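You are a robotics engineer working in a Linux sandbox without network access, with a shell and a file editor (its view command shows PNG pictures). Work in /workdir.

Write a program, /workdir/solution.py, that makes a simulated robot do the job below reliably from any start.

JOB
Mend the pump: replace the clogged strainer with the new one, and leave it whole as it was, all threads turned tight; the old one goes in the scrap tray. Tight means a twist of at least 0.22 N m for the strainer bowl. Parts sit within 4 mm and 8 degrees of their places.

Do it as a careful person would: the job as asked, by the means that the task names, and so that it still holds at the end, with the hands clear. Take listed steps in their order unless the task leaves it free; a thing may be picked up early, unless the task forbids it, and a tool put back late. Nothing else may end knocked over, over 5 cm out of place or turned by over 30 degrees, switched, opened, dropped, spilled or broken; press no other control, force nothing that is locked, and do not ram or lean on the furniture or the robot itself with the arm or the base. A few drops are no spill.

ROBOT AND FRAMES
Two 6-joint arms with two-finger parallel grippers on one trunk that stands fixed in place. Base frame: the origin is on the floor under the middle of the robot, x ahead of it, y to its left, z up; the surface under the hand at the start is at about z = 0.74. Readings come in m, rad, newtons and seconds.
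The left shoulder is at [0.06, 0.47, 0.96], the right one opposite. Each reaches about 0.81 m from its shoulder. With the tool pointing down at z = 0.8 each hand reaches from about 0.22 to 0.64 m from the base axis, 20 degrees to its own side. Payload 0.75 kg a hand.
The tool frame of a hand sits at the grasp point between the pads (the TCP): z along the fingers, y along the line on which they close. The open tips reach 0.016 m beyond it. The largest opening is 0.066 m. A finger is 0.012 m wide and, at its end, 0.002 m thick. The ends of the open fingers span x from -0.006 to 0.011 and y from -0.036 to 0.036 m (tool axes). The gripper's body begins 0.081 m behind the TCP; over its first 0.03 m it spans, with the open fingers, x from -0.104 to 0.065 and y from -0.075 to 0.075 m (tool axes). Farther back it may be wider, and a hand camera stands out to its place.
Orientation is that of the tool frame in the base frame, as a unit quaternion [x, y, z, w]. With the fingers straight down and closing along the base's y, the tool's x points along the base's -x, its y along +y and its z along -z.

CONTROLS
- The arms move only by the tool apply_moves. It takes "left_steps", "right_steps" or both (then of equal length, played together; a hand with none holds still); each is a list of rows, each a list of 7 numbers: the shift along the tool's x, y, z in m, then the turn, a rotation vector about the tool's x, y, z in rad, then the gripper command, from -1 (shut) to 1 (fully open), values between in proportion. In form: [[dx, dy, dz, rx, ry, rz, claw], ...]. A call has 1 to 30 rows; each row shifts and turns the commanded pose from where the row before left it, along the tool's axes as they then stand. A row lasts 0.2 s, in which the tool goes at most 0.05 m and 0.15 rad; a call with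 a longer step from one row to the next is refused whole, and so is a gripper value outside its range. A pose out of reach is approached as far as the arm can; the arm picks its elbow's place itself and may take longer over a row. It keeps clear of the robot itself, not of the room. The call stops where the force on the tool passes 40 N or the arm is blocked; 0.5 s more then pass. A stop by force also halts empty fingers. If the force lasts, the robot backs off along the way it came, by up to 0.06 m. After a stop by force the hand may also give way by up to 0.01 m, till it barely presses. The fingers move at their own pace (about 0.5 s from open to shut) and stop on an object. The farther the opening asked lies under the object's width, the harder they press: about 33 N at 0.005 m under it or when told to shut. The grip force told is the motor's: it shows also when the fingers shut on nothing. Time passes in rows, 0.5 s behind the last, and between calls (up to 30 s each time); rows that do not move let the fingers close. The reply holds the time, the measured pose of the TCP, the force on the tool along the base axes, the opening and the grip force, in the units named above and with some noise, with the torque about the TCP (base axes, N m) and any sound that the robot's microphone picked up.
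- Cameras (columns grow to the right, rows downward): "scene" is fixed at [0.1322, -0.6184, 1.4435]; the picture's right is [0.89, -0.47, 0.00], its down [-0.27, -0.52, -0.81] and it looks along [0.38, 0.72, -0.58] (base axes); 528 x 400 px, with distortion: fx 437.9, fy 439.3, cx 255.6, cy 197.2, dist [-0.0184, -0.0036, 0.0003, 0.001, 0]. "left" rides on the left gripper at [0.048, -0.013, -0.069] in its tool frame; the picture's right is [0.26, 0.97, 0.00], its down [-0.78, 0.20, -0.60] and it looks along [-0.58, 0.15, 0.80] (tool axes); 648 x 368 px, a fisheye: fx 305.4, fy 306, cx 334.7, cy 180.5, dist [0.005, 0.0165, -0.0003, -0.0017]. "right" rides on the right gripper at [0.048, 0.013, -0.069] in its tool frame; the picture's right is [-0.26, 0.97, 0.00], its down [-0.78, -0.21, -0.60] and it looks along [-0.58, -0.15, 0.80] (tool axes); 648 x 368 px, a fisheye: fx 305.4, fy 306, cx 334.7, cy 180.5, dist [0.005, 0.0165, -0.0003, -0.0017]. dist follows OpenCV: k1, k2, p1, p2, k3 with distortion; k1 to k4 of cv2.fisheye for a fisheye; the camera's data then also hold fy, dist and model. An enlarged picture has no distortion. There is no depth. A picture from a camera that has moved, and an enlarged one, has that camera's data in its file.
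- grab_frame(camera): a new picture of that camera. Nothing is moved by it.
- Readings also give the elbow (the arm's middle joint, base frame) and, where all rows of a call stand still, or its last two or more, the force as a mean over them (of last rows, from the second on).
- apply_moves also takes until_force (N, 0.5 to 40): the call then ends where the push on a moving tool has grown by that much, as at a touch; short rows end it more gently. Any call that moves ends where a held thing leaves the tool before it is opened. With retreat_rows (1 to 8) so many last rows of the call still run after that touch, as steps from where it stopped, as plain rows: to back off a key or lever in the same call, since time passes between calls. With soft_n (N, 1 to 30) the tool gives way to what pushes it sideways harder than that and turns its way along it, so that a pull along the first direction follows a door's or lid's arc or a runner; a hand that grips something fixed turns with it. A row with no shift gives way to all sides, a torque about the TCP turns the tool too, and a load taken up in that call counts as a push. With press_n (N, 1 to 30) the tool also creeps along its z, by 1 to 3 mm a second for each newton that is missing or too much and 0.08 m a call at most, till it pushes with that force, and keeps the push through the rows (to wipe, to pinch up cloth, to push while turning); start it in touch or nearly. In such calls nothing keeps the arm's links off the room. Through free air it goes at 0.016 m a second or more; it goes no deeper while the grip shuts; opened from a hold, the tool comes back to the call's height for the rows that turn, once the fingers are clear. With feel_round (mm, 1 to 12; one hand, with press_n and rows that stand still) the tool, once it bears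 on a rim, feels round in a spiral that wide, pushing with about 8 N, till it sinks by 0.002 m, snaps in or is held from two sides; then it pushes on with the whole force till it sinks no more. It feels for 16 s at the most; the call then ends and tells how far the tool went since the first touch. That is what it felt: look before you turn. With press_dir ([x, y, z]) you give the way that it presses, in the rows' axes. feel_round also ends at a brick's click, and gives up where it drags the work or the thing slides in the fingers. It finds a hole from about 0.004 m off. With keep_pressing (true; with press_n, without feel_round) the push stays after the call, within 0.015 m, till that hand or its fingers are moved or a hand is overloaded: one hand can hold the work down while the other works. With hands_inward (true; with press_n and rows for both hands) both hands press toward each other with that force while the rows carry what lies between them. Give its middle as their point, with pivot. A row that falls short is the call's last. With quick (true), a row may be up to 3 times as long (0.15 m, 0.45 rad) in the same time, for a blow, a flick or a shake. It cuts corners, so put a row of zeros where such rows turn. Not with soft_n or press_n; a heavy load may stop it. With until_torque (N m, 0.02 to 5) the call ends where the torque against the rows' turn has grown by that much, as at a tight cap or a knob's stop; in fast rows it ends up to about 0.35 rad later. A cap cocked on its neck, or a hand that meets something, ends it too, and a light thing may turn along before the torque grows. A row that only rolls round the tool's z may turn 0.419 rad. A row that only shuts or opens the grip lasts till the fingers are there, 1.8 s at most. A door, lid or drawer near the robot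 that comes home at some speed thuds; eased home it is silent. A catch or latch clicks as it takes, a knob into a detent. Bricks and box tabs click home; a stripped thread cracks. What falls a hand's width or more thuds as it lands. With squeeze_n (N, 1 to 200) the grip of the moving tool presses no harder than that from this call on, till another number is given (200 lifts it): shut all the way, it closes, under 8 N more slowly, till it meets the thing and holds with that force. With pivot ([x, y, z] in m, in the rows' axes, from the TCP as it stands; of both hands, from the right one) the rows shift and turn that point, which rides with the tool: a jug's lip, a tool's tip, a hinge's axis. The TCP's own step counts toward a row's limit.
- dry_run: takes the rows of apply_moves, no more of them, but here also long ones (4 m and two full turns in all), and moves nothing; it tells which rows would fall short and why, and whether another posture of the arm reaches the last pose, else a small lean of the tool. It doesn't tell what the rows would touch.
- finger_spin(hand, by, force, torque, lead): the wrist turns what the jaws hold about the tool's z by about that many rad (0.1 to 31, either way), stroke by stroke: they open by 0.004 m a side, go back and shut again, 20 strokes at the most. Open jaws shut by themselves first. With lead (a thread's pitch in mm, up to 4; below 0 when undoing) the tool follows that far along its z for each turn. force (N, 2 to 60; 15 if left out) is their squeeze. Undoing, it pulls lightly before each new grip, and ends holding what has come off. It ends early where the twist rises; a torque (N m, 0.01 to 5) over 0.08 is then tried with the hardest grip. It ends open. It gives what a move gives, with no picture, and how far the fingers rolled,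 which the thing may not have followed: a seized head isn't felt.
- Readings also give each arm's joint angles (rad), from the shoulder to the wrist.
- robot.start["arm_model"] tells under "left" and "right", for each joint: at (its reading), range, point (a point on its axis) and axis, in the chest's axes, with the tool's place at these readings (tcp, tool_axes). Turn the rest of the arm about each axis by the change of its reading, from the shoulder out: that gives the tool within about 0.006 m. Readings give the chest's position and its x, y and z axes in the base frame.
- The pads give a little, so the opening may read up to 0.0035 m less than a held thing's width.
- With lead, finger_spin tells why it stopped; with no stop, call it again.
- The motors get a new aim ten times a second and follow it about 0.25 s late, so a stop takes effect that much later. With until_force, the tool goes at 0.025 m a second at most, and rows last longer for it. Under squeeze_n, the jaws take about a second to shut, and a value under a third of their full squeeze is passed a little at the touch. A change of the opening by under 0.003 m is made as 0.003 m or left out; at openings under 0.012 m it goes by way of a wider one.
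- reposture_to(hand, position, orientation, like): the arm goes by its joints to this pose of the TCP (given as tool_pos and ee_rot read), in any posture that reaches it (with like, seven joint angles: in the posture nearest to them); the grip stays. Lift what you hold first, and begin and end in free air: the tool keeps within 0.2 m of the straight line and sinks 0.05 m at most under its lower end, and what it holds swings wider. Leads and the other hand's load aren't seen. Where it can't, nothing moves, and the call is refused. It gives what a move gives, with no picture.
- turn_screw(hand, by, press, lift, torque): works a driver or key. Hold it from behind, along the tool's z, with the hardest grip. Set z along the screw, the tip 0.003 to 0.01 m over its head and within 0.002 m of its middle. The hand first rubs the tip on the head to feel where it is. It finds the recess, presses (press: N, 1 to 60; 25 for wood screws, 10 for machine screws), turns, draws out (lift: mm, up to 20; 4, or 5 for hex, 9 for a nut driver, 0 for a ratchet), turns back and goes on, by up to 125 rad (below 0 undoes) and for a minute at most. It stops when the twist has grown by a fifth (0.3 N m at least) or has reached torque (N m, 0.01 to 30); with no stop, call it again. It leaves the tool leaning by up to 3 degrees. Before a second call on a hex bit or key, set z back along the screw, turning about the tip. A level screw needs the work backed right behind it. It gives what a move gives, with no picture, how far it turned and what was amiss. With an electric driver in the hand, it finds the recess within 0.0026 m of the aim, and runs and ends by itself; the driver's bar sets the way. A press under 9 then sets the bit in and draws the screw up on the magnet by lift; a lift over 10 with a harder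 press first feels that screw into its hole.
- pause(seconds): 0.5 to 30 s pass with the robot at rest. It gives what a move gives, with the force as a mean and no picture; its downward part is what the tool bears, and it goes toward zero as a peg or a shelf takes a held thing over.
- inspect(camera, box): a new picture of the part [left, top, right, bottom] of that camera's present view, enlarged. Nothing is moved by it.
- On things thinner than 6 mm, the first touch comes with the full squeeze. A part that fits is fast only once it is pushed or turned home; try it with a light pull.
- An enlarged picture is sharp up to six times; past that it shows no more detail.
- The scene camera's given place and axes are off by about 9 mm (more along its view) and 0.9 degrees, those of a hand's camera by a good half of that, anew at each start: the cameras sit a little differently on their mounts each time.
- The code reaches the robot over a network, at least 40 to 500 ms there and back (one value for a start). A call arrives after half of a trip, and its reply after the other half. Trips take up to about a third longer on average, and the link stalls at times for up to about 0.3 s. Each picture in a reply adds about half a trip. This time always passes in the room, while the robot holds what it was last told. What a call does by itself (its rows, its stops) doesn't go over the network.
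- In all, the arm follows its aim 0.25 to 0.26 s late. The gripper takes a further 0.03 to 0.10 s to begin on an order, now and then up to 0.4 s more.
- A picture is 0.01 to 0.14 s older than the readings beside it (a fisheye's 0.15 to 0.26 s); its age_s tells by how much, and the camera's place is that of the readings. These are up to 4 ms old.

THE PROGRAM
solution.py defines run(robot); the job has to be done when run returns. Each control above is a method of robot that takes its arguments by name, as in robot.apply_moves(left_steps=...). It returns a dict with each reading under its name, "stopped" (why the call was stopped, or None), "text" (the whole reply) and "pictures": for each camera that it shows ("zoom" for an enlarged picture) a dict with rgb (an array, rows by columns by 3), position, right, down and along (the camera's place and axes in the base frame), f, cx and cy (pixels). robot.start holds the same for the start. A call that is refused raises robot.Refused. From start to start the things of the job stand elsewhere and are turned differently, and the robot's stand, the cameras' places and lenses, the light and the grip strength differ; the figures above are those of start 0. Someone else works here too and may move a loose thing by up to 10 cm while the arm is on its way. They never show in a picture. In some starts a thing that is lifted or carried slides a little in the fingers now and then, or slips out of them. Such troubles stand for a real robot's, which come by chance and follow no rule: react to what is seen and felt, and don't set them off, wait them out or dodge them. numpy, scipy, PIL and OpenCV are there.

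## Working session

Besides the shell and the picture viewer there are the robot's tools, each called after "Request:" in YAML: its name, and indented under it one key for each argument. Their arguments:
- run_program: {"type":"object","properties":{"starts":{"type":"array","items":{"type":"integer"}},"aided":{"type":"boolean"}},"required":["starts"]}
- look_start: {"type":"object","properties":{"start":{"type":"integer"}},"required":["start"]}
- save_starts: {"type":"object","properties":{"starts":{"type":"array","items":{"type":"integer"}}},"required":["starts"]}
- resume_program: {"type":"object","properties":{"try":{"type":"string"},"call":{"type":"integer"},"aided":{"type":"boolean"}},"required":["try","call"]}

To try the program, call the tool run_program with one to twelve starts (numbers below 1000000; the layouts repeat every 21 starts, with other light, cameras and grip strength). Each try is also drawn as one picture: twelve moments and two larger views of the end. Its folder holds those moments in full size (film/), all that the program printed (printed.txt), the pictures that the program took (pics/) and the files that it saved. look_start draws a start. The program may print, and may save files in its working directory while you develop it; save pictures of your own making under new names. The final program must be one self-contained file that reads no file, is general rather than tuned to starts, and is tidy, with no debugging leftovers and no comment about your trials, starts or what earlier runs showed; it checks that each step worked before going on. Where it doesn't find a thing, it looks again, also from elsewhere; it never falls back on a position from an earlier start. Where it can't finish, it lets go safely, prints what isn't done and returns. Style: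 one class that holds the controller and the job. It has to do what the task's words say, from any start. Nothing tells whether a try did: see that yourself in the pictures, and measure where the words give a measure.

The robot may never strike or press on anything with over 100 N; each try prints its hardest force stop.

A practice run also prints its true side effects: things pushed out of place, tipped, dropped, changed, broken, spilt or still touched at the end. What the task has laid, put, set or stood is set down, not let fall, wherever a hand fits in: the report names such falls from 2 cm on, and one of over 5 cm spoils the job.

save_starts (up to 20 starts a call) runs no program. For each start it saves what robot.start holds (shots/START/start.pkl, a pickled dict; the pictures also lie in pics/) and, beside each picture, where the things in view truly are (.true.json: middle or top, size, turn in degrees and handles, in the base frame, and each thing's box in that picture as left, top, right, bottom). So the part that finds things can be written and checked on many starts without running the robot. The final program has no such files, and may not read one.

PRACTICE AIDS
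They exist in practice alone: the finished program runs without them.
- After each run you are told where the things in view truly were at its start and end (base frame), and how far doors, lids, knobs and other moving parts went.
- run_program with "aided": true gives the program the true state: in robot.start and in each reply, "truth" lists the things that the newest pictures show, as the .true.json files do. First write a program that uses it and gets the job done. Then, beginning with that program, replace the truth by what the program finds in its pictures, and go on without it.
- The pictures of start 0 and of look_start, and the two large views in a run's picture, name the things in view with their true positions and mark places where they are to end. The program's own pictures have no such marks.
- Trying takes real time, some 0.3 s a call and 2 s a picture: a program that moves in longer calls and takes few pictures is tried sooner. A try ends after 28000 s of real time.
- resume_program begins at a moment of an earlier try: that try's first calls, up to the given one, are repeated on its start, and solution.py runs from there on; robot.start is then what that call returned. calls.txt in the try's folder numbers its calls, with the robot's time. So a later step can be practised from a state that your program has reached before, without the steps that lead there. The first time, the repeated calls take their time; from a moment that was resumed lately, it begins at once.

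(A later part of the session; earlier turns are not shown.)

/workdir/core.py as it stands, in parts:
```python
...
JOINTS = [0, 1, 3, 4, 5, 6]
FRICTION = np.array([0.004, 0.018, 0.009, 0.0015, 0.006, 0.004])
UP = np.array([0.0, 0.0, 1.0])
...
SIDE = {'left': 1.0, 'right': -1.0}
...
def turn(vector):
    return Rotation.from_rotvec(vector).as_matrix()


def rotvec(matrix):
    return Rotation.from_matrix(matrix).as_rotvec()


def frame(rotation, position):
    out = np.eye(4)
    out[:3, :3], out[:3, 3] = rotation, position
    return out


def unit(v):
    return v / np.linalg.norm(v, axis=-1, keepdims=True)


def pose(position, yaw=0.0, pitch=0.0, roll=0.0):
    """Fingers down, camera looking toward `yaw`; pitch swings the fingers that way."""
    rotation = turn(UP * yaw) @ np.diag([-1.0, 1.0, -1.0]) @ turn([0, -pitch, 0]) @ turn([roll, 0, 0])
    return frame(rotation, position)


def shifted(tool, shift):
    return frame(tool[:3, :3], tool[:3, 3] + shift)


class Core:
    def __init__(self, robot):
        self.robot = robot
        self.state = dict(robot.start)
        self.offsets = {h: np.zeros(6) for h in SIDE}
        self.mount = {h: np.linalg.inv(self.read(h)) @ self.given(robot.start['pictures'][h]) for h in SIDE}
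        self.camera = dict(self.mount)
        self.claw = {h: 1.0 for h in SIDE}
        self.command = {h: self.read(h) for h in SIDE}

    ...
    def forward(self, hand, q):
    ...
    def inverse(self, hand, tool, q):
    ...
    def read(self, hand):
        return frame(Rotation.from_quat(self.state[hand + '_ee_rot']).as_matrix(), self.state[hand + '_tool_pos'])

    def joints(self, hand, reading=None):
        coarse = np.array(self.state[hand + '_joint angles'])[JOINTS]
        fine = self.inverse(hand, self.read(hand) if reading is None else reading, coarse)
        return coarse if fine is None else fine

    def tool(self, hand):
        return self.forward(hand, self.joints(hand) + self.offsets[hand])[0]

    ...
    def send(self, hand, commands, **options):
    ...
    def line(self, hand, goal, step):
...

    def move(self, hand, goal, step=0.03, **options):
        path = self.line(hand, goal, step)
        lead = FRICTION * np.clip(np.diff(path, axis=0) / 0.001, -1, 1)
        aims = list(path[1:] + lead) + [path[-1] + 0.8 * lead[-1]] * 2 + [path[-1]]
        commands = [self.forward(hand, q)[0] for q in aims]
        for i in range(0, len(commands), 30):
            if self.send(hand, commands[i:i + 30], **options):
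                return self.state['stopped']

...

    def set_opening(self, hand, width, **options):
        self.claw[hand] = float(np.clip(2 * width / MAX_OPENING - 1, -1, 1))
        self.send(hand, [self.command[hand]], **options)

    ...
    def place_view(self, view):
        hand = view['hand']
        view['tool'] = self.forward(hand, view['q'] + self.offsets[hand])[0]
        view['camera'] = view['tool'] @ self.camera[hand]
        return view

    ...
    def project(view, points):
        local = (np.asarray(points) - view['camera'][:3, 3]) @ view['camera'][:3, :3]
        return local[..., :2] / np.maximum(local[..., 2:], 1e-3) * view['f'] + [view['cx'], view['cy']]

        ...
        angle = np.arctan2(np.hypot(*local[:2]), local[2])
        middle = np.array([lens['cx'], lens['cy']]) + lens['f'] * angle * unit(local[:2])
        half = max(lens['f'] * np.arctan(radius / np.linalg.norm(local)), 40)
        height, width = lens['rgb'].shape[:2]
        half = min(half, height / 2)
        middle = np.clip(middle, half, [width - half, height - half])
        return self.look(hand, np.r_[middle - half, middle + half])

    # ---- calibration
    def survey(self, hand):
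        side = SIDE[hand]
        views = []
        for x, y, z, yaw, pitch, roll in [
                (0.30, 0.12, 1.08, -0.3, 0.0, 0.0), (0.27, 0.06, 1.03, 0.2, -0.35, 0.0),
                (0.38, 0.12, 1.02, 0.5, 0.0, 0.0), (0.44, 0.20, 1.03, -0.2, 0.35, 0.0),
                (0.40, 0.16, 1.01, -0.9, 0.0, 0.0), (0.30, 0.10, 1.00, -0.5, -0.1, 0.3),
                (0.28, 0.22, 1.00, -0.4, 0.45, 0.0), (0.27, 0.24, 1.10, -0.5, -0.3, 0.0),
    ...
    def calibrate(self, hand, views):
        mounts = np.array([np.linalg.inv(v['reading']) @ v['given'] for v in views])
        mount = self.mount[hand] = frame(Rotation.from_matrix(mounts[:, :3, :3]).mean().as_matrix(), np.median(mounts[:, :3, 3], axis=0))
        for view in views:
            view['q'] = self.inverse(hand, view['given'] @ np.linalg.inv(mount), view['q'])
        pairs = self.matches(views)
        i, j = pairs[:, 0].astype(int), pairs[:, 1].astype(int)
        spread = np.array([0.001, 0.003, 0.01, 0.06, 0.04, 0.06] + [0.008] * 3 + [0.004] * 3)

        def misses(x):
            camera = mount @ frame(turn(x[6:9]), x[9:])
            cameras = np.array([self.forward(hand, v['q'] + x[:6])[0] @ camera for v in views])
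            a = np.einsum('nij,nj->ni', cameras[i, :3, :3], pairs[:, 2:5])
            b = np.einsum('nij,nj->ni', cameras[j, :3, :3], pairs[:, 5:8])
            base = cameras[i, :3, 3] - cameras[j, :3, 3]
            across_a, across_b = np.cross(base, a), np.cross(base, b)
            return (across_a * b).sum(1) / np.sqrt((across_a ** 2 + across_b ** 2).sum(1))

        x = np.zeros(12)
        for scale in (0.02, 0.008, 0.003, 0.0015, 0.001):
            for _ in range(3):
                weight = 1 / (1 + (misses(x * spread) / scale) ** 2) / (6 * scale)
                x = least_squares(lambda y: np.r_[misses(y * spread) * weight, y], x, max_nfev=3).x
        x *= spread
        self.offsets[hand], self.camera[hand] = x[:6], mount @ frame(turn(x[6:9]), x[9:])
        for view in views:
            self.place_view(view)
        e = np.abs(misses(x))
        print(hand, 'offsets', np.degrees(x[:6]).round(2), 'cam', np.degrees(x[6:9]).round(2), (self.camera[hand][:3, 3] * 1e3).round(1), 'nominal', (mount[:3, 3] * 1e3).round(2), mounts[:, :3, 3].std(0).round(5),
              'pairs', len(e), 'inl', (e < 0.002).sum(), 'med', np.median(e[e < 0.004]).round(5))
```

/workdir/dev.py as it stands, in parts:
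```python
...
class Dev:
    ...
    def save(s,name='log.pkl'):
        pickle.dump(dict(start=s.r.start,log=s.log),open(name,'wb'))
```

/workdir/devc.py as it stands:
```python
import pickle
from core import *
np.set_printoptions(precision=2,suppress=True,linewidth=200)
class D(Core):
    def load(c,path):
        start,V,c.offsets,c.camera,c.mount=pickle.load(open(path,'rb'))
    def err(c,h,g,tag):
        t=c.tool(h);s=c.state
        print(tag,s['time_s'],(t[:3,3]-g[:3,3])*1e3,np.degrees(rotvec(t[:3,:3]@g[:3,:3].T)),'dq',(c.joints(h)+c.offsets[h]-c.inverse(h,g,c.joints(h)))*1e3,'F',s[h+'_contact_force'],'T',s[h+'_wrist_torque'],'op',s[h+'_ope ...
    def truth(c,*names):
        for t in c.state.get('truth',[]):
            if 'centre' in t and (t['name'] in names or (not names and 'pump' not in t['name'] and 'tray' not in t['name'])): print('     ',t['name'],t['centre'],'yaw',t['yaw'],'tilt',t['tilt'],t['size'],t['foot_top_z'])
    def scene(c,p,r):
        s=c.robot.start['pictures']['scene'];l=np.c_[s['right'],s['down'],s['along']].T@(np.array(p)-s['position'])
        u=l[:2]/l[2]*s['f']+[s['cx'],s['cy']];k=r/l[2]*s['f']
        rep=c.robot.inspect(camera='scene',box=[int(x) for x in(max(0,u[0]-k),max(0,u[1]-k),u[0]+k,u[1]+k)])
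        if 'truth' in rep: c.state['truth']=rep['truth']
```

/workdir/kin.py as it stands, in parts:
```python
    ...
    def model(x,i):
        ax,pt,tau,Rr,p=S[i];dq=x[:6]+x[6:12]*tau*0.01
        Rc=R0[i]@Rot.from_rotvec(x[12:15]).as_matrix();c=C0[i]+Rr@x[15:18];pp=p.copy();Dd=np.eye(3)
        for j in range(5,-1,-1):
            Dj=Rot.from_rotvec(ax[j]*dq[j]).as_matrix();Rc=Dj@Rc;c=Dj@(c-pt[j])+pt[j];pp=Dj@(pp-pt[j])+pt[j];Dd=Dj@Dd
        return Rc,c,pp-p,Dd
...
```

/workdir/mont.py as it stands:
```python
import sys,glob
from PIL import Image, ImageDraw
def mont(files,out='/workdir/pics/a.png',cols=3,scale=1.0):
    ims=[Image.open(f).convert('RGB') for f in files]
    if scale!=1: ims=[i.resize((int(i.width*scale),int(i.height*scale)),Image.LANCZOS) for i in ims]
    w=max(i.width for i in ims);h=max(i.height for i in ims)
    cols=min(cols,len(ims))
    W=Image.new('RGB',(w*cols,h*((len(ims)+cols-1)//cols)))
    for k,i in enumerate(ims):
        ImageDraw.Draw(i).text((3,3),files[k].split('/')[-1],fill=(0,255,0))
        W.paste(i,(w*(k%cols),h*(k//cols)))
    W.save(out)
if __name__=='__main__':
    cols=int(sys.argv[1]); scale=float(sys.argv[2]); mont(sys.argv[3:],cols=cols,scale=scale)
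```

View /workdir/pics/a.png

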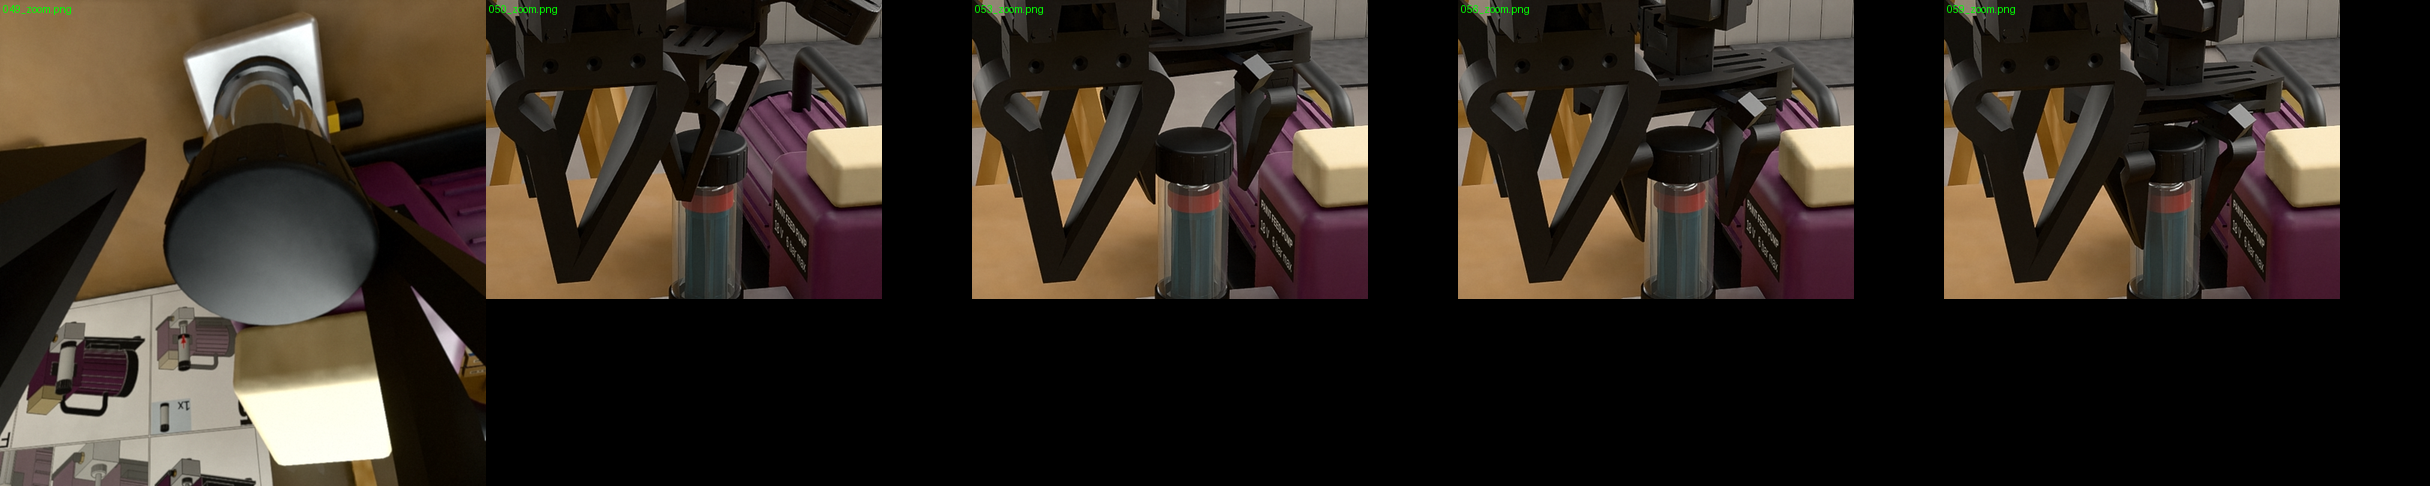

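```bash
cd /workdir; python3 - <<'E'
s=open('core.py').read()
a=s.index("    def move(self");b=s.index("    def set_opening")
s=s[:a]+'''    def follow(self, hand, path, free=True, **options):
        """Play a joint path, leading each joint by its friction; in free air, learn that friction."""
        lead = self.lead[hand]
        middle = lead.mean(axis=0)
        steps = np.diff(path, axis=0)
        ways = np.sign(steps) * (np.abs(steps) > np.minimum(0.0007 / len(steps), 0.0003) + 0.0002 * (len(steps) == 1))
        aims = path[1:] + middle + ways * (lead[1] - middle)
        aims = [*aims, aims[-1], aims[-1], path[-1] + middle]
        commands = [self.forward(hand, q)[0] for q in aims]
        for i in range(0, len(commands), 30):
            if self.send(hand, commands[i:i + 30], **options):
                return self.state['stopped']
        if free:
            got = self.joints(hand)
            for j in np.flatnonzero(ways[-1]):
                way, short = ways[-1, j], path[-1, j] - got[j]
                if (got[j] - path[0, j]) * way < 0.3 * abs(path[-1, j] - path[0, j]):
                    short += 0.15 * way * FRICTION[j]
                lead[int(way > 0), j] += np.clip(0.8 * short, -FRICTION[j], FRICTION[j])
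            lead[1] = np.maximum(lead[1], lead[0] + 0.3 * FRICTION)

    def move(self, hand, goal, step=0.03, free=True, **options):
        return self.follow(hand, self.line(hand, goal, step), free, **options)

    def settle(self, hand, goal, tolerance=0.0005, tries=6):
        for n in range(tries):
            miss = np.linalg.inv(goal) @ self.tool(hand)
            if np.linalg.norm(miss[:3, 3] * [1, 1, 0.5]) < tolerance and np.linalg.norm(rotvec(miss[:3, :3])[:2]) < 8 * tolerance:
                return n + 1
            self.move(hand, goal)
        return False

'''+s[b:]
s=s.replace("        self.command = {h:","        self.lead = {h: np.array([-FRICTION, FRICTION]) for h in SIDE}\n        self.command = {h:")
s=s.replace("spread = np.array([0.001, 0.003, 0.01,","spread = np.array([0.03, 0.003, 0.01,")
s=s.replace("""x = least_squares(lambda y: np.r_[misses(y * spread) * weight, y], x, max_nfev=3).x""","""x = least_squares(lambda y: np.r_[misses(y * spread) * weight, drift(y * spread), y], x, max_nfev=3).x""")
s=s.replace("""        x = np.zeros(12)
""","""        def drift(x):
            q = views[-1]['q']
            return self.forward(hand, q)[1][:3] @ x[:6] / 0.005

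        x = np.zeros(12)
""")
s=s.replace("    # ---- calibration",'''    # ---- outlines
    @staticmethod
    def rim(view, centre, axis, radius, part='all', count=48):
        """Points and outward normals of a circle: all of it, or the outline arc near to or far from the camera."""
        to_camera = view['camera'][:3, 3] - centre
        side = to_camera - axis * (to_camera @ axis)
        toward = unit(side)
        limit = np.arccos(min(radius / np.linalg.norm(side), 0.8))
        low, high = {'all': (0, 2 * np.pi), 'near': (-limit, limit), 'far': (limit, 2 * np.pi - limit)}[part]
        angles = low + (high - low) * (np.arange(count) + 0.5) / count
        outward = np.outer(np.cos(angles), toward) + np.outer(np.sin(angles), np.cross(axis, toward))
        return centre + radius * outward, np.cross(axis, outward)

    @staticmethod
    def flanks(view, foot, head, radius, count=12):
        axis = unit(head - foot)
        to_camera = view['camera'][:3, 3] - foot
        side = to_camera - axis * (to_camera @ axis)
        cosine = min(radius / np.linalg.norm(side), 0.95)
        along = foot + np.outer((np.arange(count) + 0.5) / count, head - foot)
        across = np.cross(axis, unit(side)) * np.sqrt(1 - cosine ** 2)
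        points = np.vstack([along + radius * (cosine * unit(side) + sign * across) for sign in (1, -1)])
        return points, np.repeat([axis, -axis], count, axis=0)

    def trace(self, view, outline):
        points, tangents = (np.vstack(column) for column in zip(*outline))
        pixels = self.project(view, points)
        along = unit(self.project(view, points + 1e-4 * tangents) - pixels)
        return points, pixels, np.c_[-along[:, 1], along[:, 0]]

    @staticmethod
    def edge_strength(view, pixels, normals, blur):
        key = ('slopes', round(blur, 1))
        if key not in view:
            image = cv2.GaussianBlur(np.sqrt(view['rgb'].astype(np.float32) + 10) * 16, (0, 0), key[1])
            view[key] = [cv2.Sobel(image, -1, dx, 1 - dx, scale=key[1] / 8) for dx in (1, 0)]
        grid = pixels.reshape(-1, pixels.shape[-2], 2).astype(np.float32)
        gx, gy = (cv2.remap(g, grid, None, cv2.INTER_LINEAR).reshape(pixels.shape[:-1] + (3,)) for g in view[key])
        across = np.linalg.norm(gx * normals[..., :1] + gy * normals[..., 1:], axis=-1)
        along = np.linalg.norm(gy * normals[..., :1] - gx * normals[..., 1:], axis=-1)
        return np.maximum(across - 1.5 * along, 0)

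    def search(self, views, model, guess, reach, step=0.001):
        """Slide a model over a grid of shifts; return the best place and its score."""
        axes = [np.arange(-round(r / step), round(r / step) + 1) * step for r in reach]
        shifts = np.stack(np.meshgrid(*axes), -1).reshape(-1, 3)
        score = 0
        for view in views:
            points, _, normals = self.trace(view, model(view, guess))
            blur = max(1.0, 0.5 * step * view['f'] / np.linalg.norm(guess[:3] - view['camera'][:3, 3]))
            strength = self.edge_strength(view, self.project(view, points + shifts[:, None]), normals, blur)
            score = score + (strength / (strength + 6)).mean(axis=1) / len(views)
        best = np.array(guess, float)
        best[:3] += shifts[score.argmax()]
        return best, score.max()

    def refine(self, views, model, guess, spread, ranges=(0.0015, 0.001, 0.0006, 0.0004)):
        """Pull a model onto the nearest edges; return it and the share of its outline that found one."""
        guess = np.array(guess, float)
        x = guess.copy()
        for reach in ranges:
            marks = []
            for view in views:
                points, pixels, normals = self.trace(view, model(view, x))
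                scale = view['f'] / np.linalg.norm(points - view['camera'][:3, 3], axis=1)
                offsets = np.linspace(-1, 1, 41)[:, None] * reach * scale
                strength = self.edge_strength(view, pixels + offsets[..., None] * normals, normals, 1.2)
                best = (strength * np.exp(-np.linspace(-1, 1, 41) ** 2)[:, None]).argmax(axis=0)
                index = np.arange(len(best))
                peak = strength[best, index]
                weight = peak / (peak + 4) * (peak > 1.5) * (peak >= strength[np.minimum(best + 4, 40), index]) * (peak >= strength[np.maximum(best - 4, 0), index])
                marks.append((pixels + offsets[best, index][:, None] * normals, normals, scale, weight))

            def misses(y):
                return np.concatenate([((self.trace(v, model(v, y))[1] - at) * n).sum(1) / s for v, (at, n, s, _) in zip(views, marks)])

            weights = np.concatenate([m[3] for m in marks])
            for _ in range(3):
                trust = weights / (1 + (misses(x) / (0.35 * reach)) ** 2) / 0.0004
                x = least_squares(lambda y: np.r_[misses(y) * trust, (y - guess) / spread], x, x_scale=spread, max_nfev=3).x
        return x, np.mean((weights > 0) & (np.abs(misses(x)) < 0.0003))

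    def cap_model(self, view, x):
        top = x[:3]
        return [self.rim(view, top - 0.001 * UP, UP, 0.025, 'far'), self.rim(view, top - 0.022 * UP, UP, 0.0255, 'near', 24)]

    # ---- calibration''')
open('core.py','w').write(s)
E
cat > viz.py <<'E'
import numpy as np,cv2
from PIL import Image
from core import *
def draw(c,v,outline,col=(0,255,0),im=None):
    im=v['rgb'].copy() if im is None else im
    for p in c.trace(v,outline)[1]:
        if np.abs(p).max()<5000: cv2.circle(im,tuple(np.round(p*16).astype(int)),20,col,-1,cv2.LINE_AA,4)
    return im
def sheet(ims,cols=4,size=450,out='/workdir/pics/a.png'):
    cols=min(cols,len(ims))
    W=Image.new('RGB',(size*cols,size*((len(ims)+cols-1)//cols)))
    for k,i in enumerate(ims): W.paste(Image.fromarray(np.ascontiguousarray(i)).resize((size,int(size*i.shape[0]/i.shape[1])),Image.LANCZOS),(size*(k%cols),size*(k//cols)))
    W.save(out)
class Fake:
    def __init__(s,start): s.start=start
E
python3 - <<'E'
import pickle,time
from viz import *
np.set_printoptions(precision=2,suppress=True,linewidth=200)
ims=[]
for st in (3,4):
    start,V,off,cam,mount=pickle.load(open(f'runs/007_start{st}/v.pkl','rb'))
    c=Core(Fake(start))
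    for h in SIDE: c.calibrate(h,V[h])
    for v in V['cap']: c.place_view(v)
    pickle.dump((start,{},c.offsets,c.camera,c.mount),open(f'cal{st}.pkl','wb'))
    t=time.time()
    x,s=c.search(V['cap'],c.cap_model,np.array([0.42,0.1,0.924]),(0.015,0.015,0.004));print(x*1e3,s,time.time()-t)
    x,s=c.refine(V['cap'],c.cap_model,x,np.full(3,0.005));print(x*1e3,s,time.time()-t)
    for v in V['cap']:
        y,s=c.refine([v],c.cap_model,x,np.full(3,0.005));print('   ',y*1e3,s)
    ims+=[draw(c,v,c.cap_model(v,x)) for v in V['cap'][2:]]
sheet(ims,3,520)
E
```

```text
left offsets [ 1.69  0.03  0.01 -3.91 -0.61  3.59] cam [-0.22  0.24  0.08] [ 50.6 -11.9 -66.4] nominal [ 46.8  -12.11 -69.36] [0. 0. 0.] pairs 4763 inl 2920 med 0.00058
right offsets [-0.21 -0.11  0.31  0.51 -1.92  0.43] cam [-0.19  0.02  0.04] [ 48.9  13.1 -74.2] nominal [ 47.35  13.79 -69.2 ] [0. 0. 0.] pairs 11938 inl 8639 med 0.00041
[420. 100. 927.] 0.6995893865520939 0.4754049777984619
[419.33  99.86 928.36] 0.2638888888888889 0.6649925708770752
    [419.09 100.11 929.64] 0.5555555555555556
    [418.8   99.86 928.87] 0.5277777777777778
    [419.22  99.49 928.97] 0.6527777777777778
    [419.51 100.33 928.58] 0.5
    [417.53  99.91 929.66] 0.4722222222222222
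left offsets [ 0.64  0.02 -0.01 -1.47 -0.07 -1.34] cam [-0.66 -0.45 -0.32] [ 47.8 -11.  -68.7] nominal [ 47.67 -11.76 -69.36] [0. 0. 0.] pairs 6212 inl 4054 med 0.00043
right offsets [ 0.06  0.07 -0.04 -0.15  1.16  2.55] cam [-0.08  0.18  0.23] [ 46.2  10.1 -66. ] nominal [ 48.34  13.48 -69.33] [0. 0. 0.] pairs 6912 inl 4766 med 0.0004
[419. 101. 926.] 0.7349061809244535 0.4712662696838379
[419.05 100.66 926.18] 0.24166666666666667 0.670651912689209
    [418.62 101.03 927.95] 0.5972222222222222
    [418.81 100.86 927.13] 0.6111111111111112
    [418.91  99.98 927.  ] 0.5555555555555556
    [419.39 101.27 926.94] 0.625
    [417.34 100.75 927.61] 0.7083333333333334
```

View /workdir/pics/a.png

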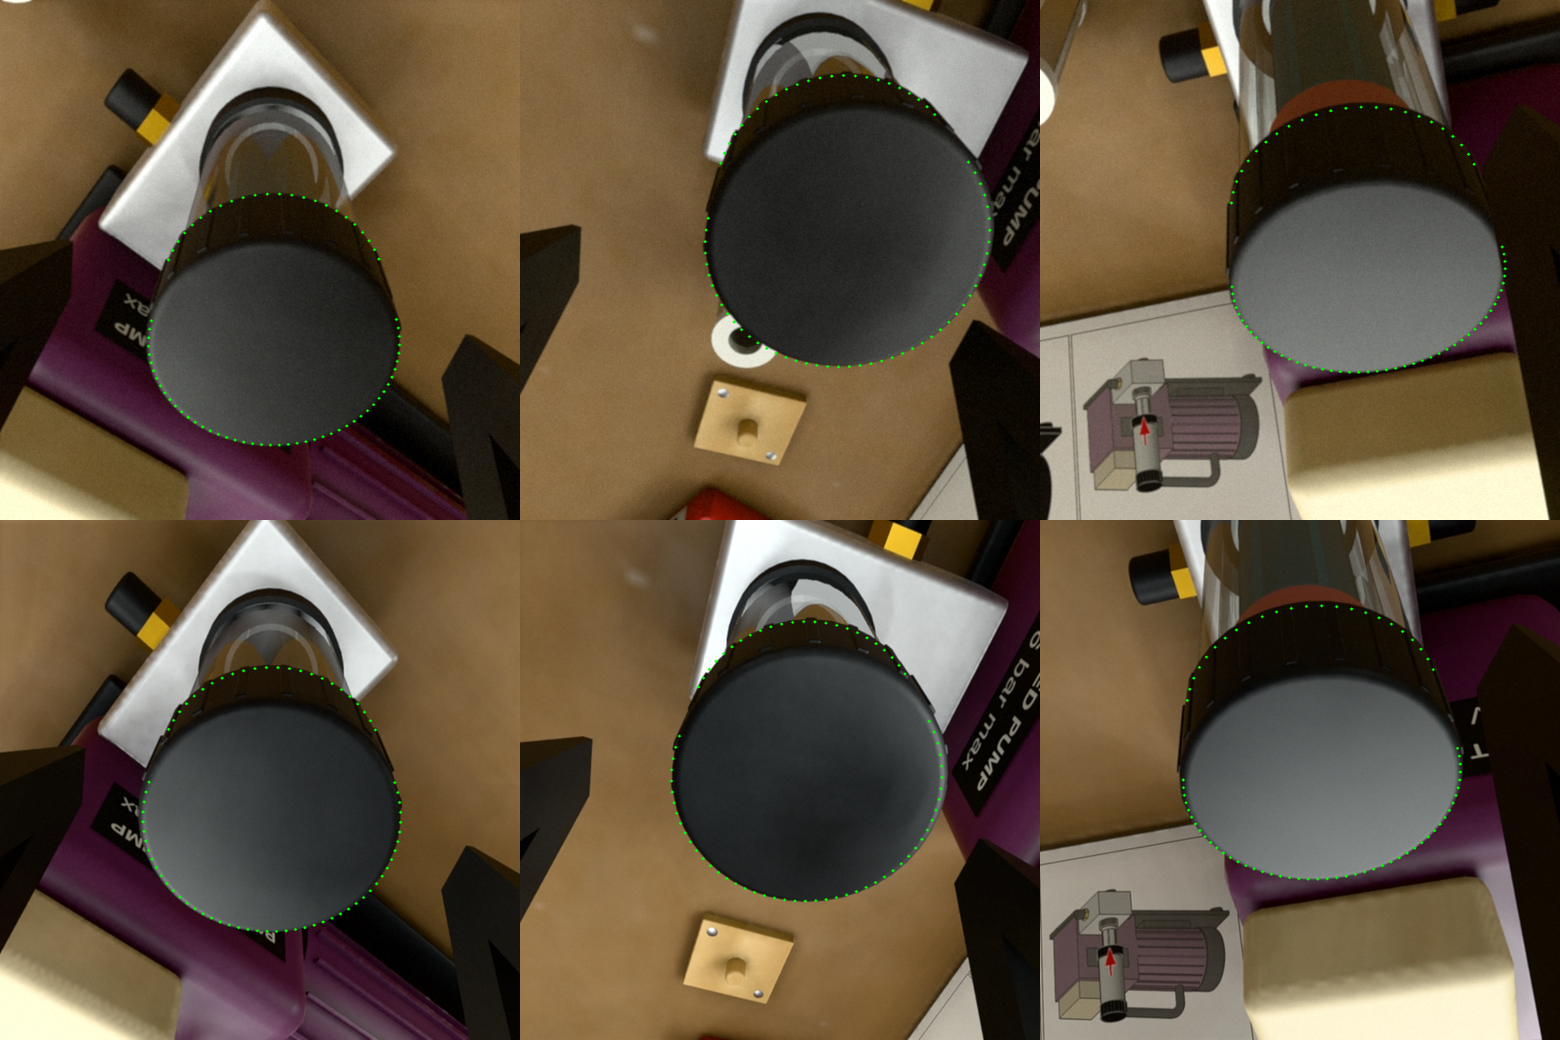

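```bash
cd /workdir; python3 - <<'E'
s=open('core.py').read()
s=s.replace("    def set_opening",'''    def roll(self, hand, start, angle, rise=0.0, step=0.13, free=False, **options):
        """Turn the tool from pose `start` about the vertical through its grasp point, rising evenly."""
        count = int(np.ceil(abs(angle) / step))
        path = [self.joints(hand)]
        for s in np.arange(1, count + 1) / count:
            goal = frame(turn(UP * angle * s) @ start[:3, :3], start[:3, 3] + UP * rise * s)
            path.append(self.inverse(hand, goal, path[-1] + self.offsets[hand]) - self.offsets[hand])
        self.follow(hand, np.array(path), free, **options)
        return goal

    def set_opening''')
open('core.py','w').write(s)
E
cat > solution.py <<'E'
import sys,pickle
sys.path.insert(0,'/workdir')
from devc import *
def run(robot):
    c=D(robot); c.load('/workdir/cal4.pkl'); h='left'
    c.move('right',pose([0.2,-0.5,1.1]))
    b=np.array([0.419,0.1007,0.925])
    g=pose(b+[0,0,0.04],-0.8);c.move(h,g);c.err(h,g,'move')
    g=c.roll(h,g,-2.5);c.err(h,g,'roll');ok=c.settle(h,g);c.err(h,g,f'settle {ok}')
    g=shifted(g,[0,0,-0.052]);c.move(h,g,0.01);c.err(h,g,'down');ok=c.settle(h,g);c.err(h,g,f'settle {ok}');print(c.lead[h]*1e3)
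    c.scene(b-[0,0,0.05],0.1);c.truth('strainer bowl','spring')
    for k in range(3):
        c.set_opening(h,0);c.err(h,g,'grip')
        for i in range(5):
            g=c.roll(h,g,1.0,0.003/6.28);c.err(h,g,'turn');c.truth('strainer bowl')
        c.scene(b-[0,0,0.05],0.1);c.truth('strainer bowl','spring')
        c.set_opening(h,0.066);c.err(h,g,'open');c.truth('strainer bowl','spring')
        if k<2:
            g=c.roll(h,g,-5);c.err(h,g,'back');ok=c.settle(h,g);c.err(h,g,f'settle {ok}')
E
```

```text
(no output)
```

Request:
run_program:
  starts: [4]
  aided: true

```text
start 4: the program ran to its end; ended at 126 s after 51 calls; force stops 0; side effects: none; picture: runs/009_start4/film.png
truly, at the start (base frame, m): new strainer middle [0.289, -0.045, 0.775], turned 31.0 degrees; sealing disc middle [0.42, 0.1, 0.885], turned -90.0 degrees; strainer bowl middle [0.42, 0.1, 0.86], turned -90.0 degrees; clogged strainer middle [0.42, 0.1, 0.844], turned -90.0 degrees; scrap top [0.5, -0.256, 0.744], turned -89.0 degrees; paint feed pump middle [0.497, 0.215, 0.835], turned -90.0 degrees; scrap tray middle [0.5, -0.256, 0.755], turned -89.0 degrees
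truly, at the end (base frame, m): new strainer middle [0.289, -0.045, 0.775], turned 31.0 degrees; sealing disc middle [0.42, 0.1, 0.885], turned -90.0 degrees; spring middle [0.42, 0.1, 0.903], turned -90.0 degrees; strainer bowl middle [0.42, 0.1, 0.867], turned 48.0 degrees; clogged strainer middle [0.42, 0.1, 0.844], turned -90.0 degrees; scrap top [0.5, -0.256, 0.744], turned -89.0 degrees; paint feed pump middle [0.497, 0.215, 0.835], turned -90.0 degrees; pump leaflet middle [0.689, -0.165, 0.873], turned -90.0 degrees; scrap tray middle [0.5, -0.256, 0.755], turned -89.0 degrees
  3.13  5.75 -1.76] F [4.1, -3.8, -1.4] T [-0.05, -0.03, -0.02] op 0.066 0.2 None
      spring [0.42, 0.1, 0.903] yaw -90.0 tilt 0 [0.024, 0.024, 0.024] [0.891, 0.915]
      strainer bowl [0.42, 0.1, 0.864] yaw 121.0 tilt 0 [0.052, 0.052, 0.129] [0.8, 0.929]
back 96.0 [-0.1   0.07  2.67] [-0.08  0.26 -0.15] dq [-1.59 -0.73 -7.75  4.28 10.55 -5.  ] F [4.8, -4.2, 0.4] T [0.04, 0.07, -0.03] op 0.066 0.0 None
settle False 106.4 [ 0.29 -1.26 -0.01] [-0.24 -0.19 -0.17] dq [ 1.12  0.18 -0.27  0.47 -5.24 -1.93] F [2.0, -2.3, -0.5] T [-0.11, -0.02, 0.02] op 0.066 0.0 None
grip 108.2 [ 0.19 -0.95  0.08] [-0.23 -0.08 -0.17] dq [ 0.33  0.17 -0.56  1.82 -3.41 -2.94] F [5.2, -5.8, 0.7] T [0.27, 0.26, -0.02] op 0.0501 33.0 None
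turn 111.4 [ 0.3  -0.65  0.11] [-0.12 -0.06 -0.77] dq [  0.2    0.75  -1.68   0.71  -1.4  -13.37] F [4.1, -4.6, 0.8] T [0.19, 0.12, -0.05] op 0.0501 32.7 None
      strainer bowl [0.42, 0.1, 0.865] yaw 178.0 tilt 0 [0.052, 0.052, 0.129] [0.801, 0.929]
turn 114.5 [ 0.1  -0.35  0.33] [-0.16 -0.09 -0.67] dq [  0.05  -1.41   1.35   0.74  -3.03 -11.85] F [-1.5, 0.1, -5.1] T [0.07, -0.17, -0.03] op 0.0501 32.2 None
      strainer bowl [0.42, 0.1, 0.865] yaw -125.0 tilt 0 [0.052, 0.052, 0.129] [0.801, 0.93]
turn 117.6 [-0.1  -0.35  0.25] [-0.04 -0.01 -0.68] dq [  0.49   0.1   -1.02   0.3    0.36 -11.42] F [-2.5, 1.9, -1.2] T [-0.07, -0.31, -0.08] op 0.0501 32.7 None
      strainer bowl [0.42, 0.1, 0.866] yaw -67.0 tilt 0 [0.052, 0.052, 0.129] [0.801, 0.93]
turn 120.7 [-0.1  -0.54  0.06] [-0.2   0.07 -0.62] dq [ -0.41   0.01  -0.21   3.39  -1.31 -11.79] F [1.7, -1.9, -0.8] T [-0.19, -0.33, -0.11] op 0.0501 33.1 None
      strainer bowl [0.42, 0.1, 0.866] yaw -10.0 tilt 0 [0.052, 0.052, 0.129] [0.802, 0.931]
turn 123.8 [-0.1  -0.64  0.08] [-0.09  0.14 -0.63] dq [ -0.12   1.96  -3.69   2.95   2.32 -11.6 ] F [0.8, -2.4, -5.6] T [0.0, -0.29, -0.04] op 0.0501 32.7 None
      strainer bowl [0.42, 0.1, 0.867] yaw 48.0 tilt 0 [0.052, 0.052, 0.129] [0.802, 0.931]
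      spring [0.42, 0.1, 0.903] yaw -90.0 tilt 0 [0.024, 0.024, 0.024] [0.891, 0.915]
      strainer bowl [0.42, 0.1, 0.867] yaw 48.0 tilt 0 [0.052, 0.052, 0.129] [0.802, 0.931]
open 125.6 [-0.19 -0.44  0.09] [-0.01  0.06 -0.47] dq [ 0.51  1.21 -2.42  0.93  1.89 -7.8 ] F [5.0, -5.3, -0.4] T [-0.16, -0.14, -0.04] op 0.066 0.1 None
      spring [0.42, 0.1, 0.903] yaw -90.0 tilt 0 [0.024, 0.024, 0.024] [0.891, 0.915]
      strainer bowl [0.42, 0.1, 0.867] yaw 48.0 tilt 0 [0.052, 0.052, 0.129] [0.802, 0.931]
```

```bash
cd /workdir; R=$(ls -d runs/* | tail -1); cut -c1-200 $R/printed.txt | sed 's/  */ /g'; python3 mont.py 4 1 $R/pics/*zoom.png; tail -2 $R/calls.txt
```

```text
move 7.1 [ 0.36 0.61 -3.66] [0.3 0.55 0. ] dq [-2.56 9.14 -3.49 3.19 4.77 -2.63] F [0.9, -1.8, 0.7] T [0.21, 0.16, -0.03] op 0.066 0.1 None
roll 12.8 [-0.53 -0.5 -1.84] [0.4 0.43 0.05] dq [ 1.2 9.37 -9.96 0.55 10.83 2.05] F [-1.8, 1.1, -0.2] T [0.04, 0.09, -0.01] op 0.066 0.1 None
settle False 23.1 [-0.43 0. 1.17] [-0.1 -0.11 0.04] dq [ 0.64 -3.77 2.58 -0.13 -1.35 1.38] F [10.0, -10.2, 3.7] T [0.19, 0.21, -0.04] op 0.066 0.1 None
down 25.8 [ 0.08 -0.55 2.35] [-0.34 -0.07 -0.07] dq [-0.66 -4.03 -0.92 3.4 -0.17 -2.5 ] F [0.3, -1.2, -1.5] T [-0.2, -0.29, 0.03] op 0.066 0.1 None
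settle False 36.2 [-0.01 0.24 -1.33] [-0. -0.09 -0.31] dq [ 0.12 -0.51 5.41 -1.14 -6.02 -5.02] F [6.1, -5.8, 0.6] T [0.08, 0.09, -0.02] op 0.066 0.1 None
[[ -2.73 -29.39 0.57 0.29 -0.71 -1.03]
 [ 2.04 8.7 4.71 0.74 1.09 3.12]]
 spring [0.42, 0.1, 0.903] yaw -90.0 tilt 0 [0.024, 0.024, 0.024] [0.891, 0.915]
 strainer bowl [0.42, 0.1, 0.86] yaw -90.0 tilt 0 [0.052, 0.052, 0.129] [0.795, 0.924]
grip 39.0 [-0.31 -0.86 -1.04] [-0.12 -0.08 -0.31] dq [ 1.46 0.45 2.74 0.38 -5.66 -3.96] F [-0.2, -0.4, -0.1] T [0.06, 0.01, -0.01] op 0.0501 32.6 None
turn 42.1 [-0.23 -1.16 -1.03] [-0.28 -0.01 -0.18] dq [ 0.59 0.58 2.48 3.4 -6.72 -3.23] F [2.7, -3.7, -0.3] T [0.19, 0.09, -0.08] op 0.0501 32.4 None
 strainer bowl [0.42, 0.1, 0.86] yaw -33.0 tilt 0 [0.052, 0.052, 0.129] [0.796, 0.925]
turn 45.3 [ 0.27 -0.96 -1.3 ] [-0.32 -0.12 -0.29] dq [-0.05 0.21 4.07 2.55 -9.73 -5.6 ] F [8.2, -8.7, -0.7] T [0.19, -0.11, -0.1] op 0.0501 33.2 None
 strainer bowl [0.42, 0.1, 0.861] yaw 25.0 tilt 0 [0.052, 0.052, 0.129] [0.796, 0.925]
turn 48.4 [ 0.58 -0.46 -1.27] [-0.17 -0.11 -0.25] dq [-0.48 1.19 2.25 0.8 -6.88 -5.06] F [3.0, -4.5, 0.9] T [0.23, -0.13, -0.05] op 0.0501 33.4 None
 strainer bowl [0.42, 0.1, 0.861] yaw 82.0 tilt 0 [0.052, 0.052, 0.129] [0.797, 0.926]
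turn 51.5 [ 0.19 -0.26 -1.36] [-0.16 -0.03 -0.54] dq [ -0.53 0.44 3.85 1.62 -6.64 -10.22] F [2.9, -1.7, 0.5] T [-0.26, -0.4, -0.07] op 0.0501 33.6 None
 strainer bowl [0.42, 0.1, 0.862] yaw 139.0 tilt 0 [0.052, 0.052, 0.129] [0.797, 0.926]
turn 54.5 [-0.11 -0.15 -1.44] [-0.17 0.06 -0.66] dq [ -0.74 0.14 4.65 2.91 -6.17 -12.81] F [-0.8, 1.0, -5.0] T [0.04, -0.65, -0.04] op 0.0501 33.1 None
 strainer bowl [0.42, 0.1, 0.862] yaw -164.0 tilt 0 [0.052, 0.052, 0.129] [0.798, 0.927]
 spring [0.42, 0.1, 0.903] yaw -90.0 tilt 0 [0.024, 0.024, 0.024] [0.891, 0.915]
 strainer bowl [0.42, 0.1, 0.862] yaw -164.0 tilt 0 [0.052, 0.052, 0.129] [0.798, 0.927]
open 56.3 [-1.1 0.26 -0.95] [ 0.13 0.4 -0.16] dq [-0.17 2.03 -0.33 3.53 4.75 -3.69] F [-0.6, 1.0, -1.3] T [-0.09, -0.03, 0.0] op 0.066 0.1 None
 spring [0.42, 0.1, 0.903] yaw -90.0 tilt 0 [0.024, 0.024, 0.024] [0.891, 0.915]
 strainer bowl [0.42, 0.1, 0.862] yaw -164.0 tilt 0 [0.052, 0.052, 0.129] [0.798, 0.926]
back 66.7 [-0.1 0.05 0.58] [ 0.01 0.02 -0.06] dq [ 0.02 -0.59 -0.92 0.14 1.84 -1.04] F [3.4, -4.5, 0.3] T [0.02, 0.06, 0.06] op 0.066 0.0 None
settle 1 66.7 [-0.1 0.05 0.58] [ 0.01 0.02 -0.06] dq [ 0.02 -0.59 -0.92 0.14 1.84 -1.04] F [3.4, -4.5, 0.3] T [0.02, 0.06, 0.06] op 0.066 0.0 None
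grip 68.4 [-0.51 -0.45 0.56] [-0.22 0.04 -0.18] dq [ 0.09 -2.35 2.21 3.2 -2.15 -3.61] F [11.2, -12.2, 5.7] T [0.53, 0.2, 0.05] op 0.051 32.7 None
turn 71.5 [-0.41 -1.15 0.58] [-0.28 -0.01 -0.57] dq [ 0.87 -1.13 0. 3.32 -2.45 -9.75] F [-1.4, 2.3, -0.3] T [-0.15, 0.03, -0.04] op 0.051 32.9 None
 strainer bowl [0.42, 0.1, 0.863] yaw -108.0 tilt 0 [0.052, 0.052, 0.129] [0.798, 0.927]
turn 74.6 [ 0.18 -1.46 0.81] [-0.32 -0.12 -0.52] dq [ 0.78 -0.24 -2.32 2.47 -2.86 -8.79] F [-4.2, 3.4, -6.9] T [-0.4, -0.37, -0.05] op 0.051 32.9 None
 strainer bowl [0.42, 0.1, 0.863] yaw -50.0 tilt 0 [0.052, 0.052, 0.129] [0.799, 0.927]
turn 77.7 [ 0.89 -0.76 0.74] [-0.17 -0.11 -0.46] dq [-0.49 1.39 -4.92 0.72 0.14 -8.65] F [13.0, -14.4, 3.5] T [0.59, 0.14, -0.11] op 0.051 33.0 None
 strainer bowl [0.42, 0.1, 0.864] yaw 7.0 tilt 0 [0.052, 0.052, 0.129] [0.799, 0.928]
turn 80.8 [ 0.79 -0.15 0.85] [-0.2 0.07 -0.26] dq [-2.2 0.76 -4.18 3.4 1.87 -7.36] F [5.4, -4.4, 0.6] T [0.08, -0.09, -0.09] op 0.051 32.8 None
 strainer bowl [0.42, 0.1, 0.864] yaw 64.0 tilt 0 [0.052, 0.052, 0.129] [0.8, 0.928]
turn 84.0 [0.1 0.16 0.67] [-0.02 0.23 -0.31] dq [-1.56 1.35 -4.62 3.13 5.81 -7.54] F [-0.6, -0.1, -4.2] T [-0.05, -0.57, -0.06] op 0.051 32.7 None
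 strainer bowl [0.42, 0.1, 0.864] yaw 121.0 tilt 0 [0.052, 0.052, 0.129] [0.8, 0.929]
 spring [0.42, 0.1, 0.903] yaw -90.0 tilt 0 [0.024, 0.024, 0.024] [0.891, 0.915]
 strainer bowl [0.42, 0.1, 0.864] yaw 121.0 tilt 0 [0.052, 0.052, 0.129] [0.8, 0.929]
open 85.8 [0. 0.16 0.77] [-0.02 0.22 0.01] dq [-1.42 0.93 -4.23 3.13 5.75 -1.76] F [4.1, -3.8, -1.4] T [-0.05, -0.03, -0.02] op 0.066 0.2 None
 spring [0.42, 0.1, 0.903] yaw -90.0 tilt 0 [0.024, 0.024, 0.024] [0.891, 0.915]
 strainer bowl [0.42, 0.1, 0.864] yaw 121.0 tilt 0 [0.052, 0.052, 0.129] [0.8, 0.929]
back 96.0 [-0.1 0.07 2.67] [-0.08 0.26 -0.15] dq [-1.59 -0.73 -7.75 4.28 10.55 -5. ] F [4.8, -4.2, 0.4] T [0.04, 0.07, -0.03] op 0.066 0.0 None
settle False 106.4 [ 0.29 -1.26 -0.01] [-0.24 -0.19 -0.17] dq [ 1.12 0.18 -0.27 0.47 -5.24 -1.93] F [2.0, -2.3, -0.5] T [-0.11, -0.02, 0.02] op 0.066 0.0 None
grip 108.2 [ 0.19 -0.95 0.08] [-0.23 -0.08 -0.17] dq [ 0.33 0.17 -0.56 1.82 -3.41 -2.94] F [5.2, -5.8, 0.7] T [0.27, 0.26, -0.02] op 0.0501 33.0 None
turn 111.4 [ 0.3 -0.65 0.11] [-0.12 -0.06 -0.77] dq [ 0.2 0.75 -1.68 0.71 -1.4 -13.37] F [4.1, -4.6, 0.8] T [0.19, 0.12, -0.05] op 0.0501 32.7 None
 strainer bowl [0.42, 0.1, 0.865] yaw 178.0 tilt 0 [0.052, 0.052, 0.129] [0.801, 0.929]
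turn 114.5 [ 0.1 -0.35 0.33] [-0.16 -0.09 -0.67] dq [ 0.05 -1.41 1.35 0.74 -3.03 -11.85] F [-1.5, 0.1, -5.1] T [0.07, -0.17, -0.03] op 0.0501 32.2 None
 strainer bowl [0.42, 0.1, 0.865] yaw -125.0 tilt 0 [0.052, 0.052, 0.129] [0.801, 0.93]
turn 117.6 [-0.1 -0.35 0.25] [-0.04 -0.01 -0.68] dq [ 0.49 0.1 -1.02 0.3 0.36 -11.42] F [-2.5, 1.9, -1.2] T [-0.07, -0.31, -0.08] op 0.0501 32.7 None
 strainer bowl [0.42, 0.1, 0.866] yaw -67.0 tilt 0 [0.052, 0.052, 0.129] [0.801, 0.93]
turn 120.7 [-0.1 -0.54 0.06] [-0.2 0.07 -0.62] dq [ -0.41 0.01 -0.21 3.39 -1.31 -11.79] F [1.7, -1.9, -0.8] T [-0.19, -0.33, -0.11] op 0.0501 33.1 None
 strainer bowl [0.42, 0.1, 0.866] yaw -10.0 tilt 0 [0.052, 0.052, 0.129] [0.802, 0.931]
turn 123.8 [-0.1 -0.64 0.08] [-0.09 0.14 -0.63] dq [ -0.12 1.96 -3.69 2.95 2.32 -11.6 ] F [0.8, -2.4, -5.6] T [0.0, -0.29, -0.04] op 0.0501 32.7 None
 strainer bowl [0.42, 0.1, 0.867] yaw 48.0 tilt 0 [0.052, 0.052, 0.129] [0.802, 0.931]
 spring [0.42, 0.1, 0.903] yaw -90.0 tilt 0 [0.024, 0.024, 0.024] [0.891, 0.915]
 strainer bowl [0.42, 0.1, 0.867] yaw 48.0 tilt 0 [0.052, 0.052, 0.129] [0.802, 0.931]
open 125.6 [-0.19 -0.44 0.09] [-0.01 0.06 -0.47] dq [ 0.51 1.21 -2.42 0.93 1.89 -7.8 ] F [5.0, -5.3, -0.4] T [-0.16, -0.14, -0.04] op 0.066 0.1 None
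 spring [0.42, 0.1, 0.903] yaw -90.0 tilt 0 [0.024, 0.024, 0.024] [0.891, 0.915]
 strainer bowl [0.42, 0.1, 0.867] yaw 48.0 tilt 0 [0.052, 0.052, 0.129] [0.802, 0.931]
50 124.2 s inspect
51 125.6 s apply_moves
```

View /workdir/pics/a.png

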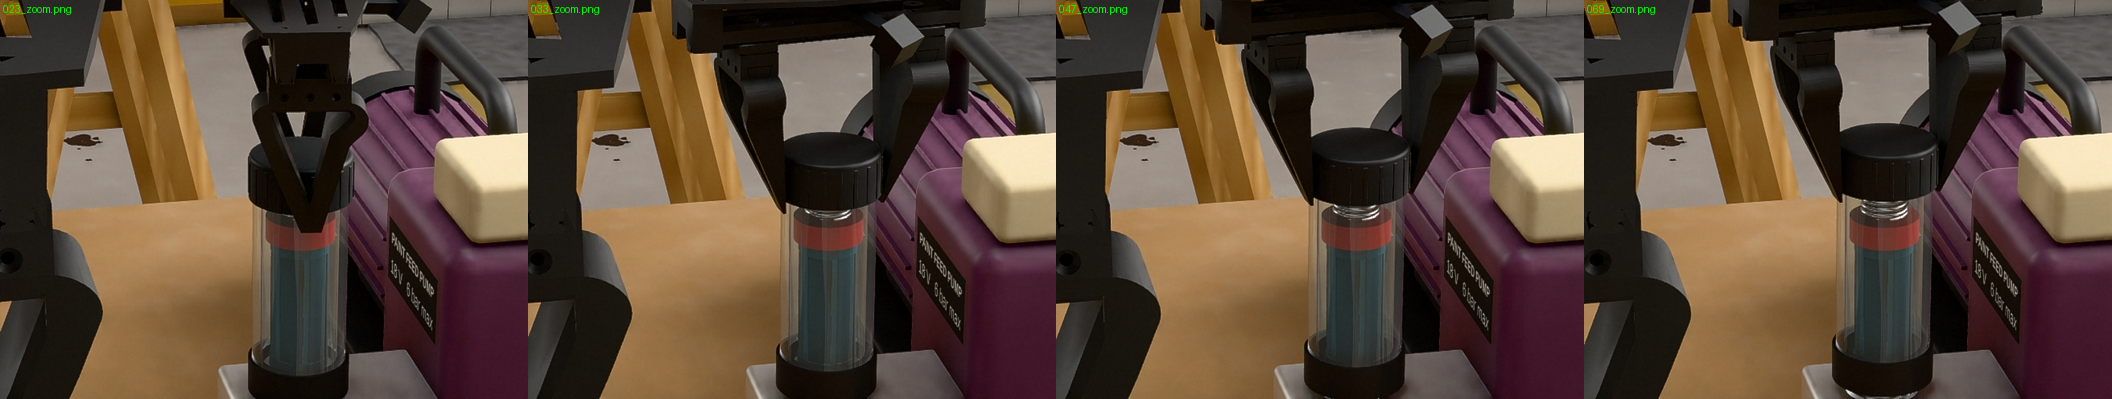

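```bash
cd /workdir; cat > solution.py <<'E'
import sys,pickle
sys.path.insert(0,'/workdir')
from devc import *
def run(robot):
    c=D(robot); c.load('/workdir/cal4.pkl'); h='left'
    c.move('right',pose([0.2,-0.5,1.1]))
    g=pose([0.419,0.1007,0.965],-0.8);c.move(h,g)
    q0=c.joints(h);rec=[]
    def go(q,n=3):
        c.send(h,[c.forward(h,q)[0]]*n);rec.append((c.state['time_s'],q-q0,c.joints(h)-q0,np.array(c.state[h+'_joint angles'])[JOINTS]-q0))
    go(q0,20)
    for j,s in enumerate([0.002,0.008,0.004,0.002,0.003]):
        for k in np.r_[np.arange(1,7),np.arange(5,-7,-1),np.arange(-5,4),0]:
            go(q0+np.eye(6)[j]*s*k)
    pickle.dump(rec,open('rec.pkl','wb'))
E
```

```text
(no output)
```

Request:
run_program:
  starts: [4]

```text
start 4: the program ran to its end; ended at 223 s after 143 calls; force stops 0; side effects: none; picture: runs/010_start4/film.png
truly, at the start (base frame, m): new strainer middle [0.289, -0.045, 0.775], turned 31.0 degrees; sealing disc middle [0.42, 0.1, 0.885], turned -90.0 degrees; strainer bowl middle [0.42, 0.1, 0.86], turned -90.0 degrees; clogged strainer middle [0.42, 0.1, 0.844], turned -90.0 degrees; scrap top [0.5, -0.256, 0.744], turned -89.0 degrees; paint feed pump middle [0.497, 0.215, 0.835], turned -90.0 degrees; scrap tray middle [0.5, -0.256, 0.755], turned -89.0 degrees
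truly, at the end (base frame, m): new strainer middle [0.289, -0.045, 0.775], turned 31.0 degrees; sealing disc middle [0.42, 0.1, 0.885], turned -90.0 degrees; strainer bowl middle [0.42, 0.1, 0.86], turned -90.0 degrees; clogged strainer middle [0.42, 0.1, 0.844], turned -90.0 degrees; scrap top [0.5, -0.256, 0.744], turned -89.0 degrees; paint feed pump middle [0.497, 0.215, 0.835], turned -90.0 degrees; pump leaflet middle [0.689, -0.165, 0.873], turned -90.0 degrees; scrap tray middle [0.5, -0.256, 0.755], turned -89.0 degrees
```

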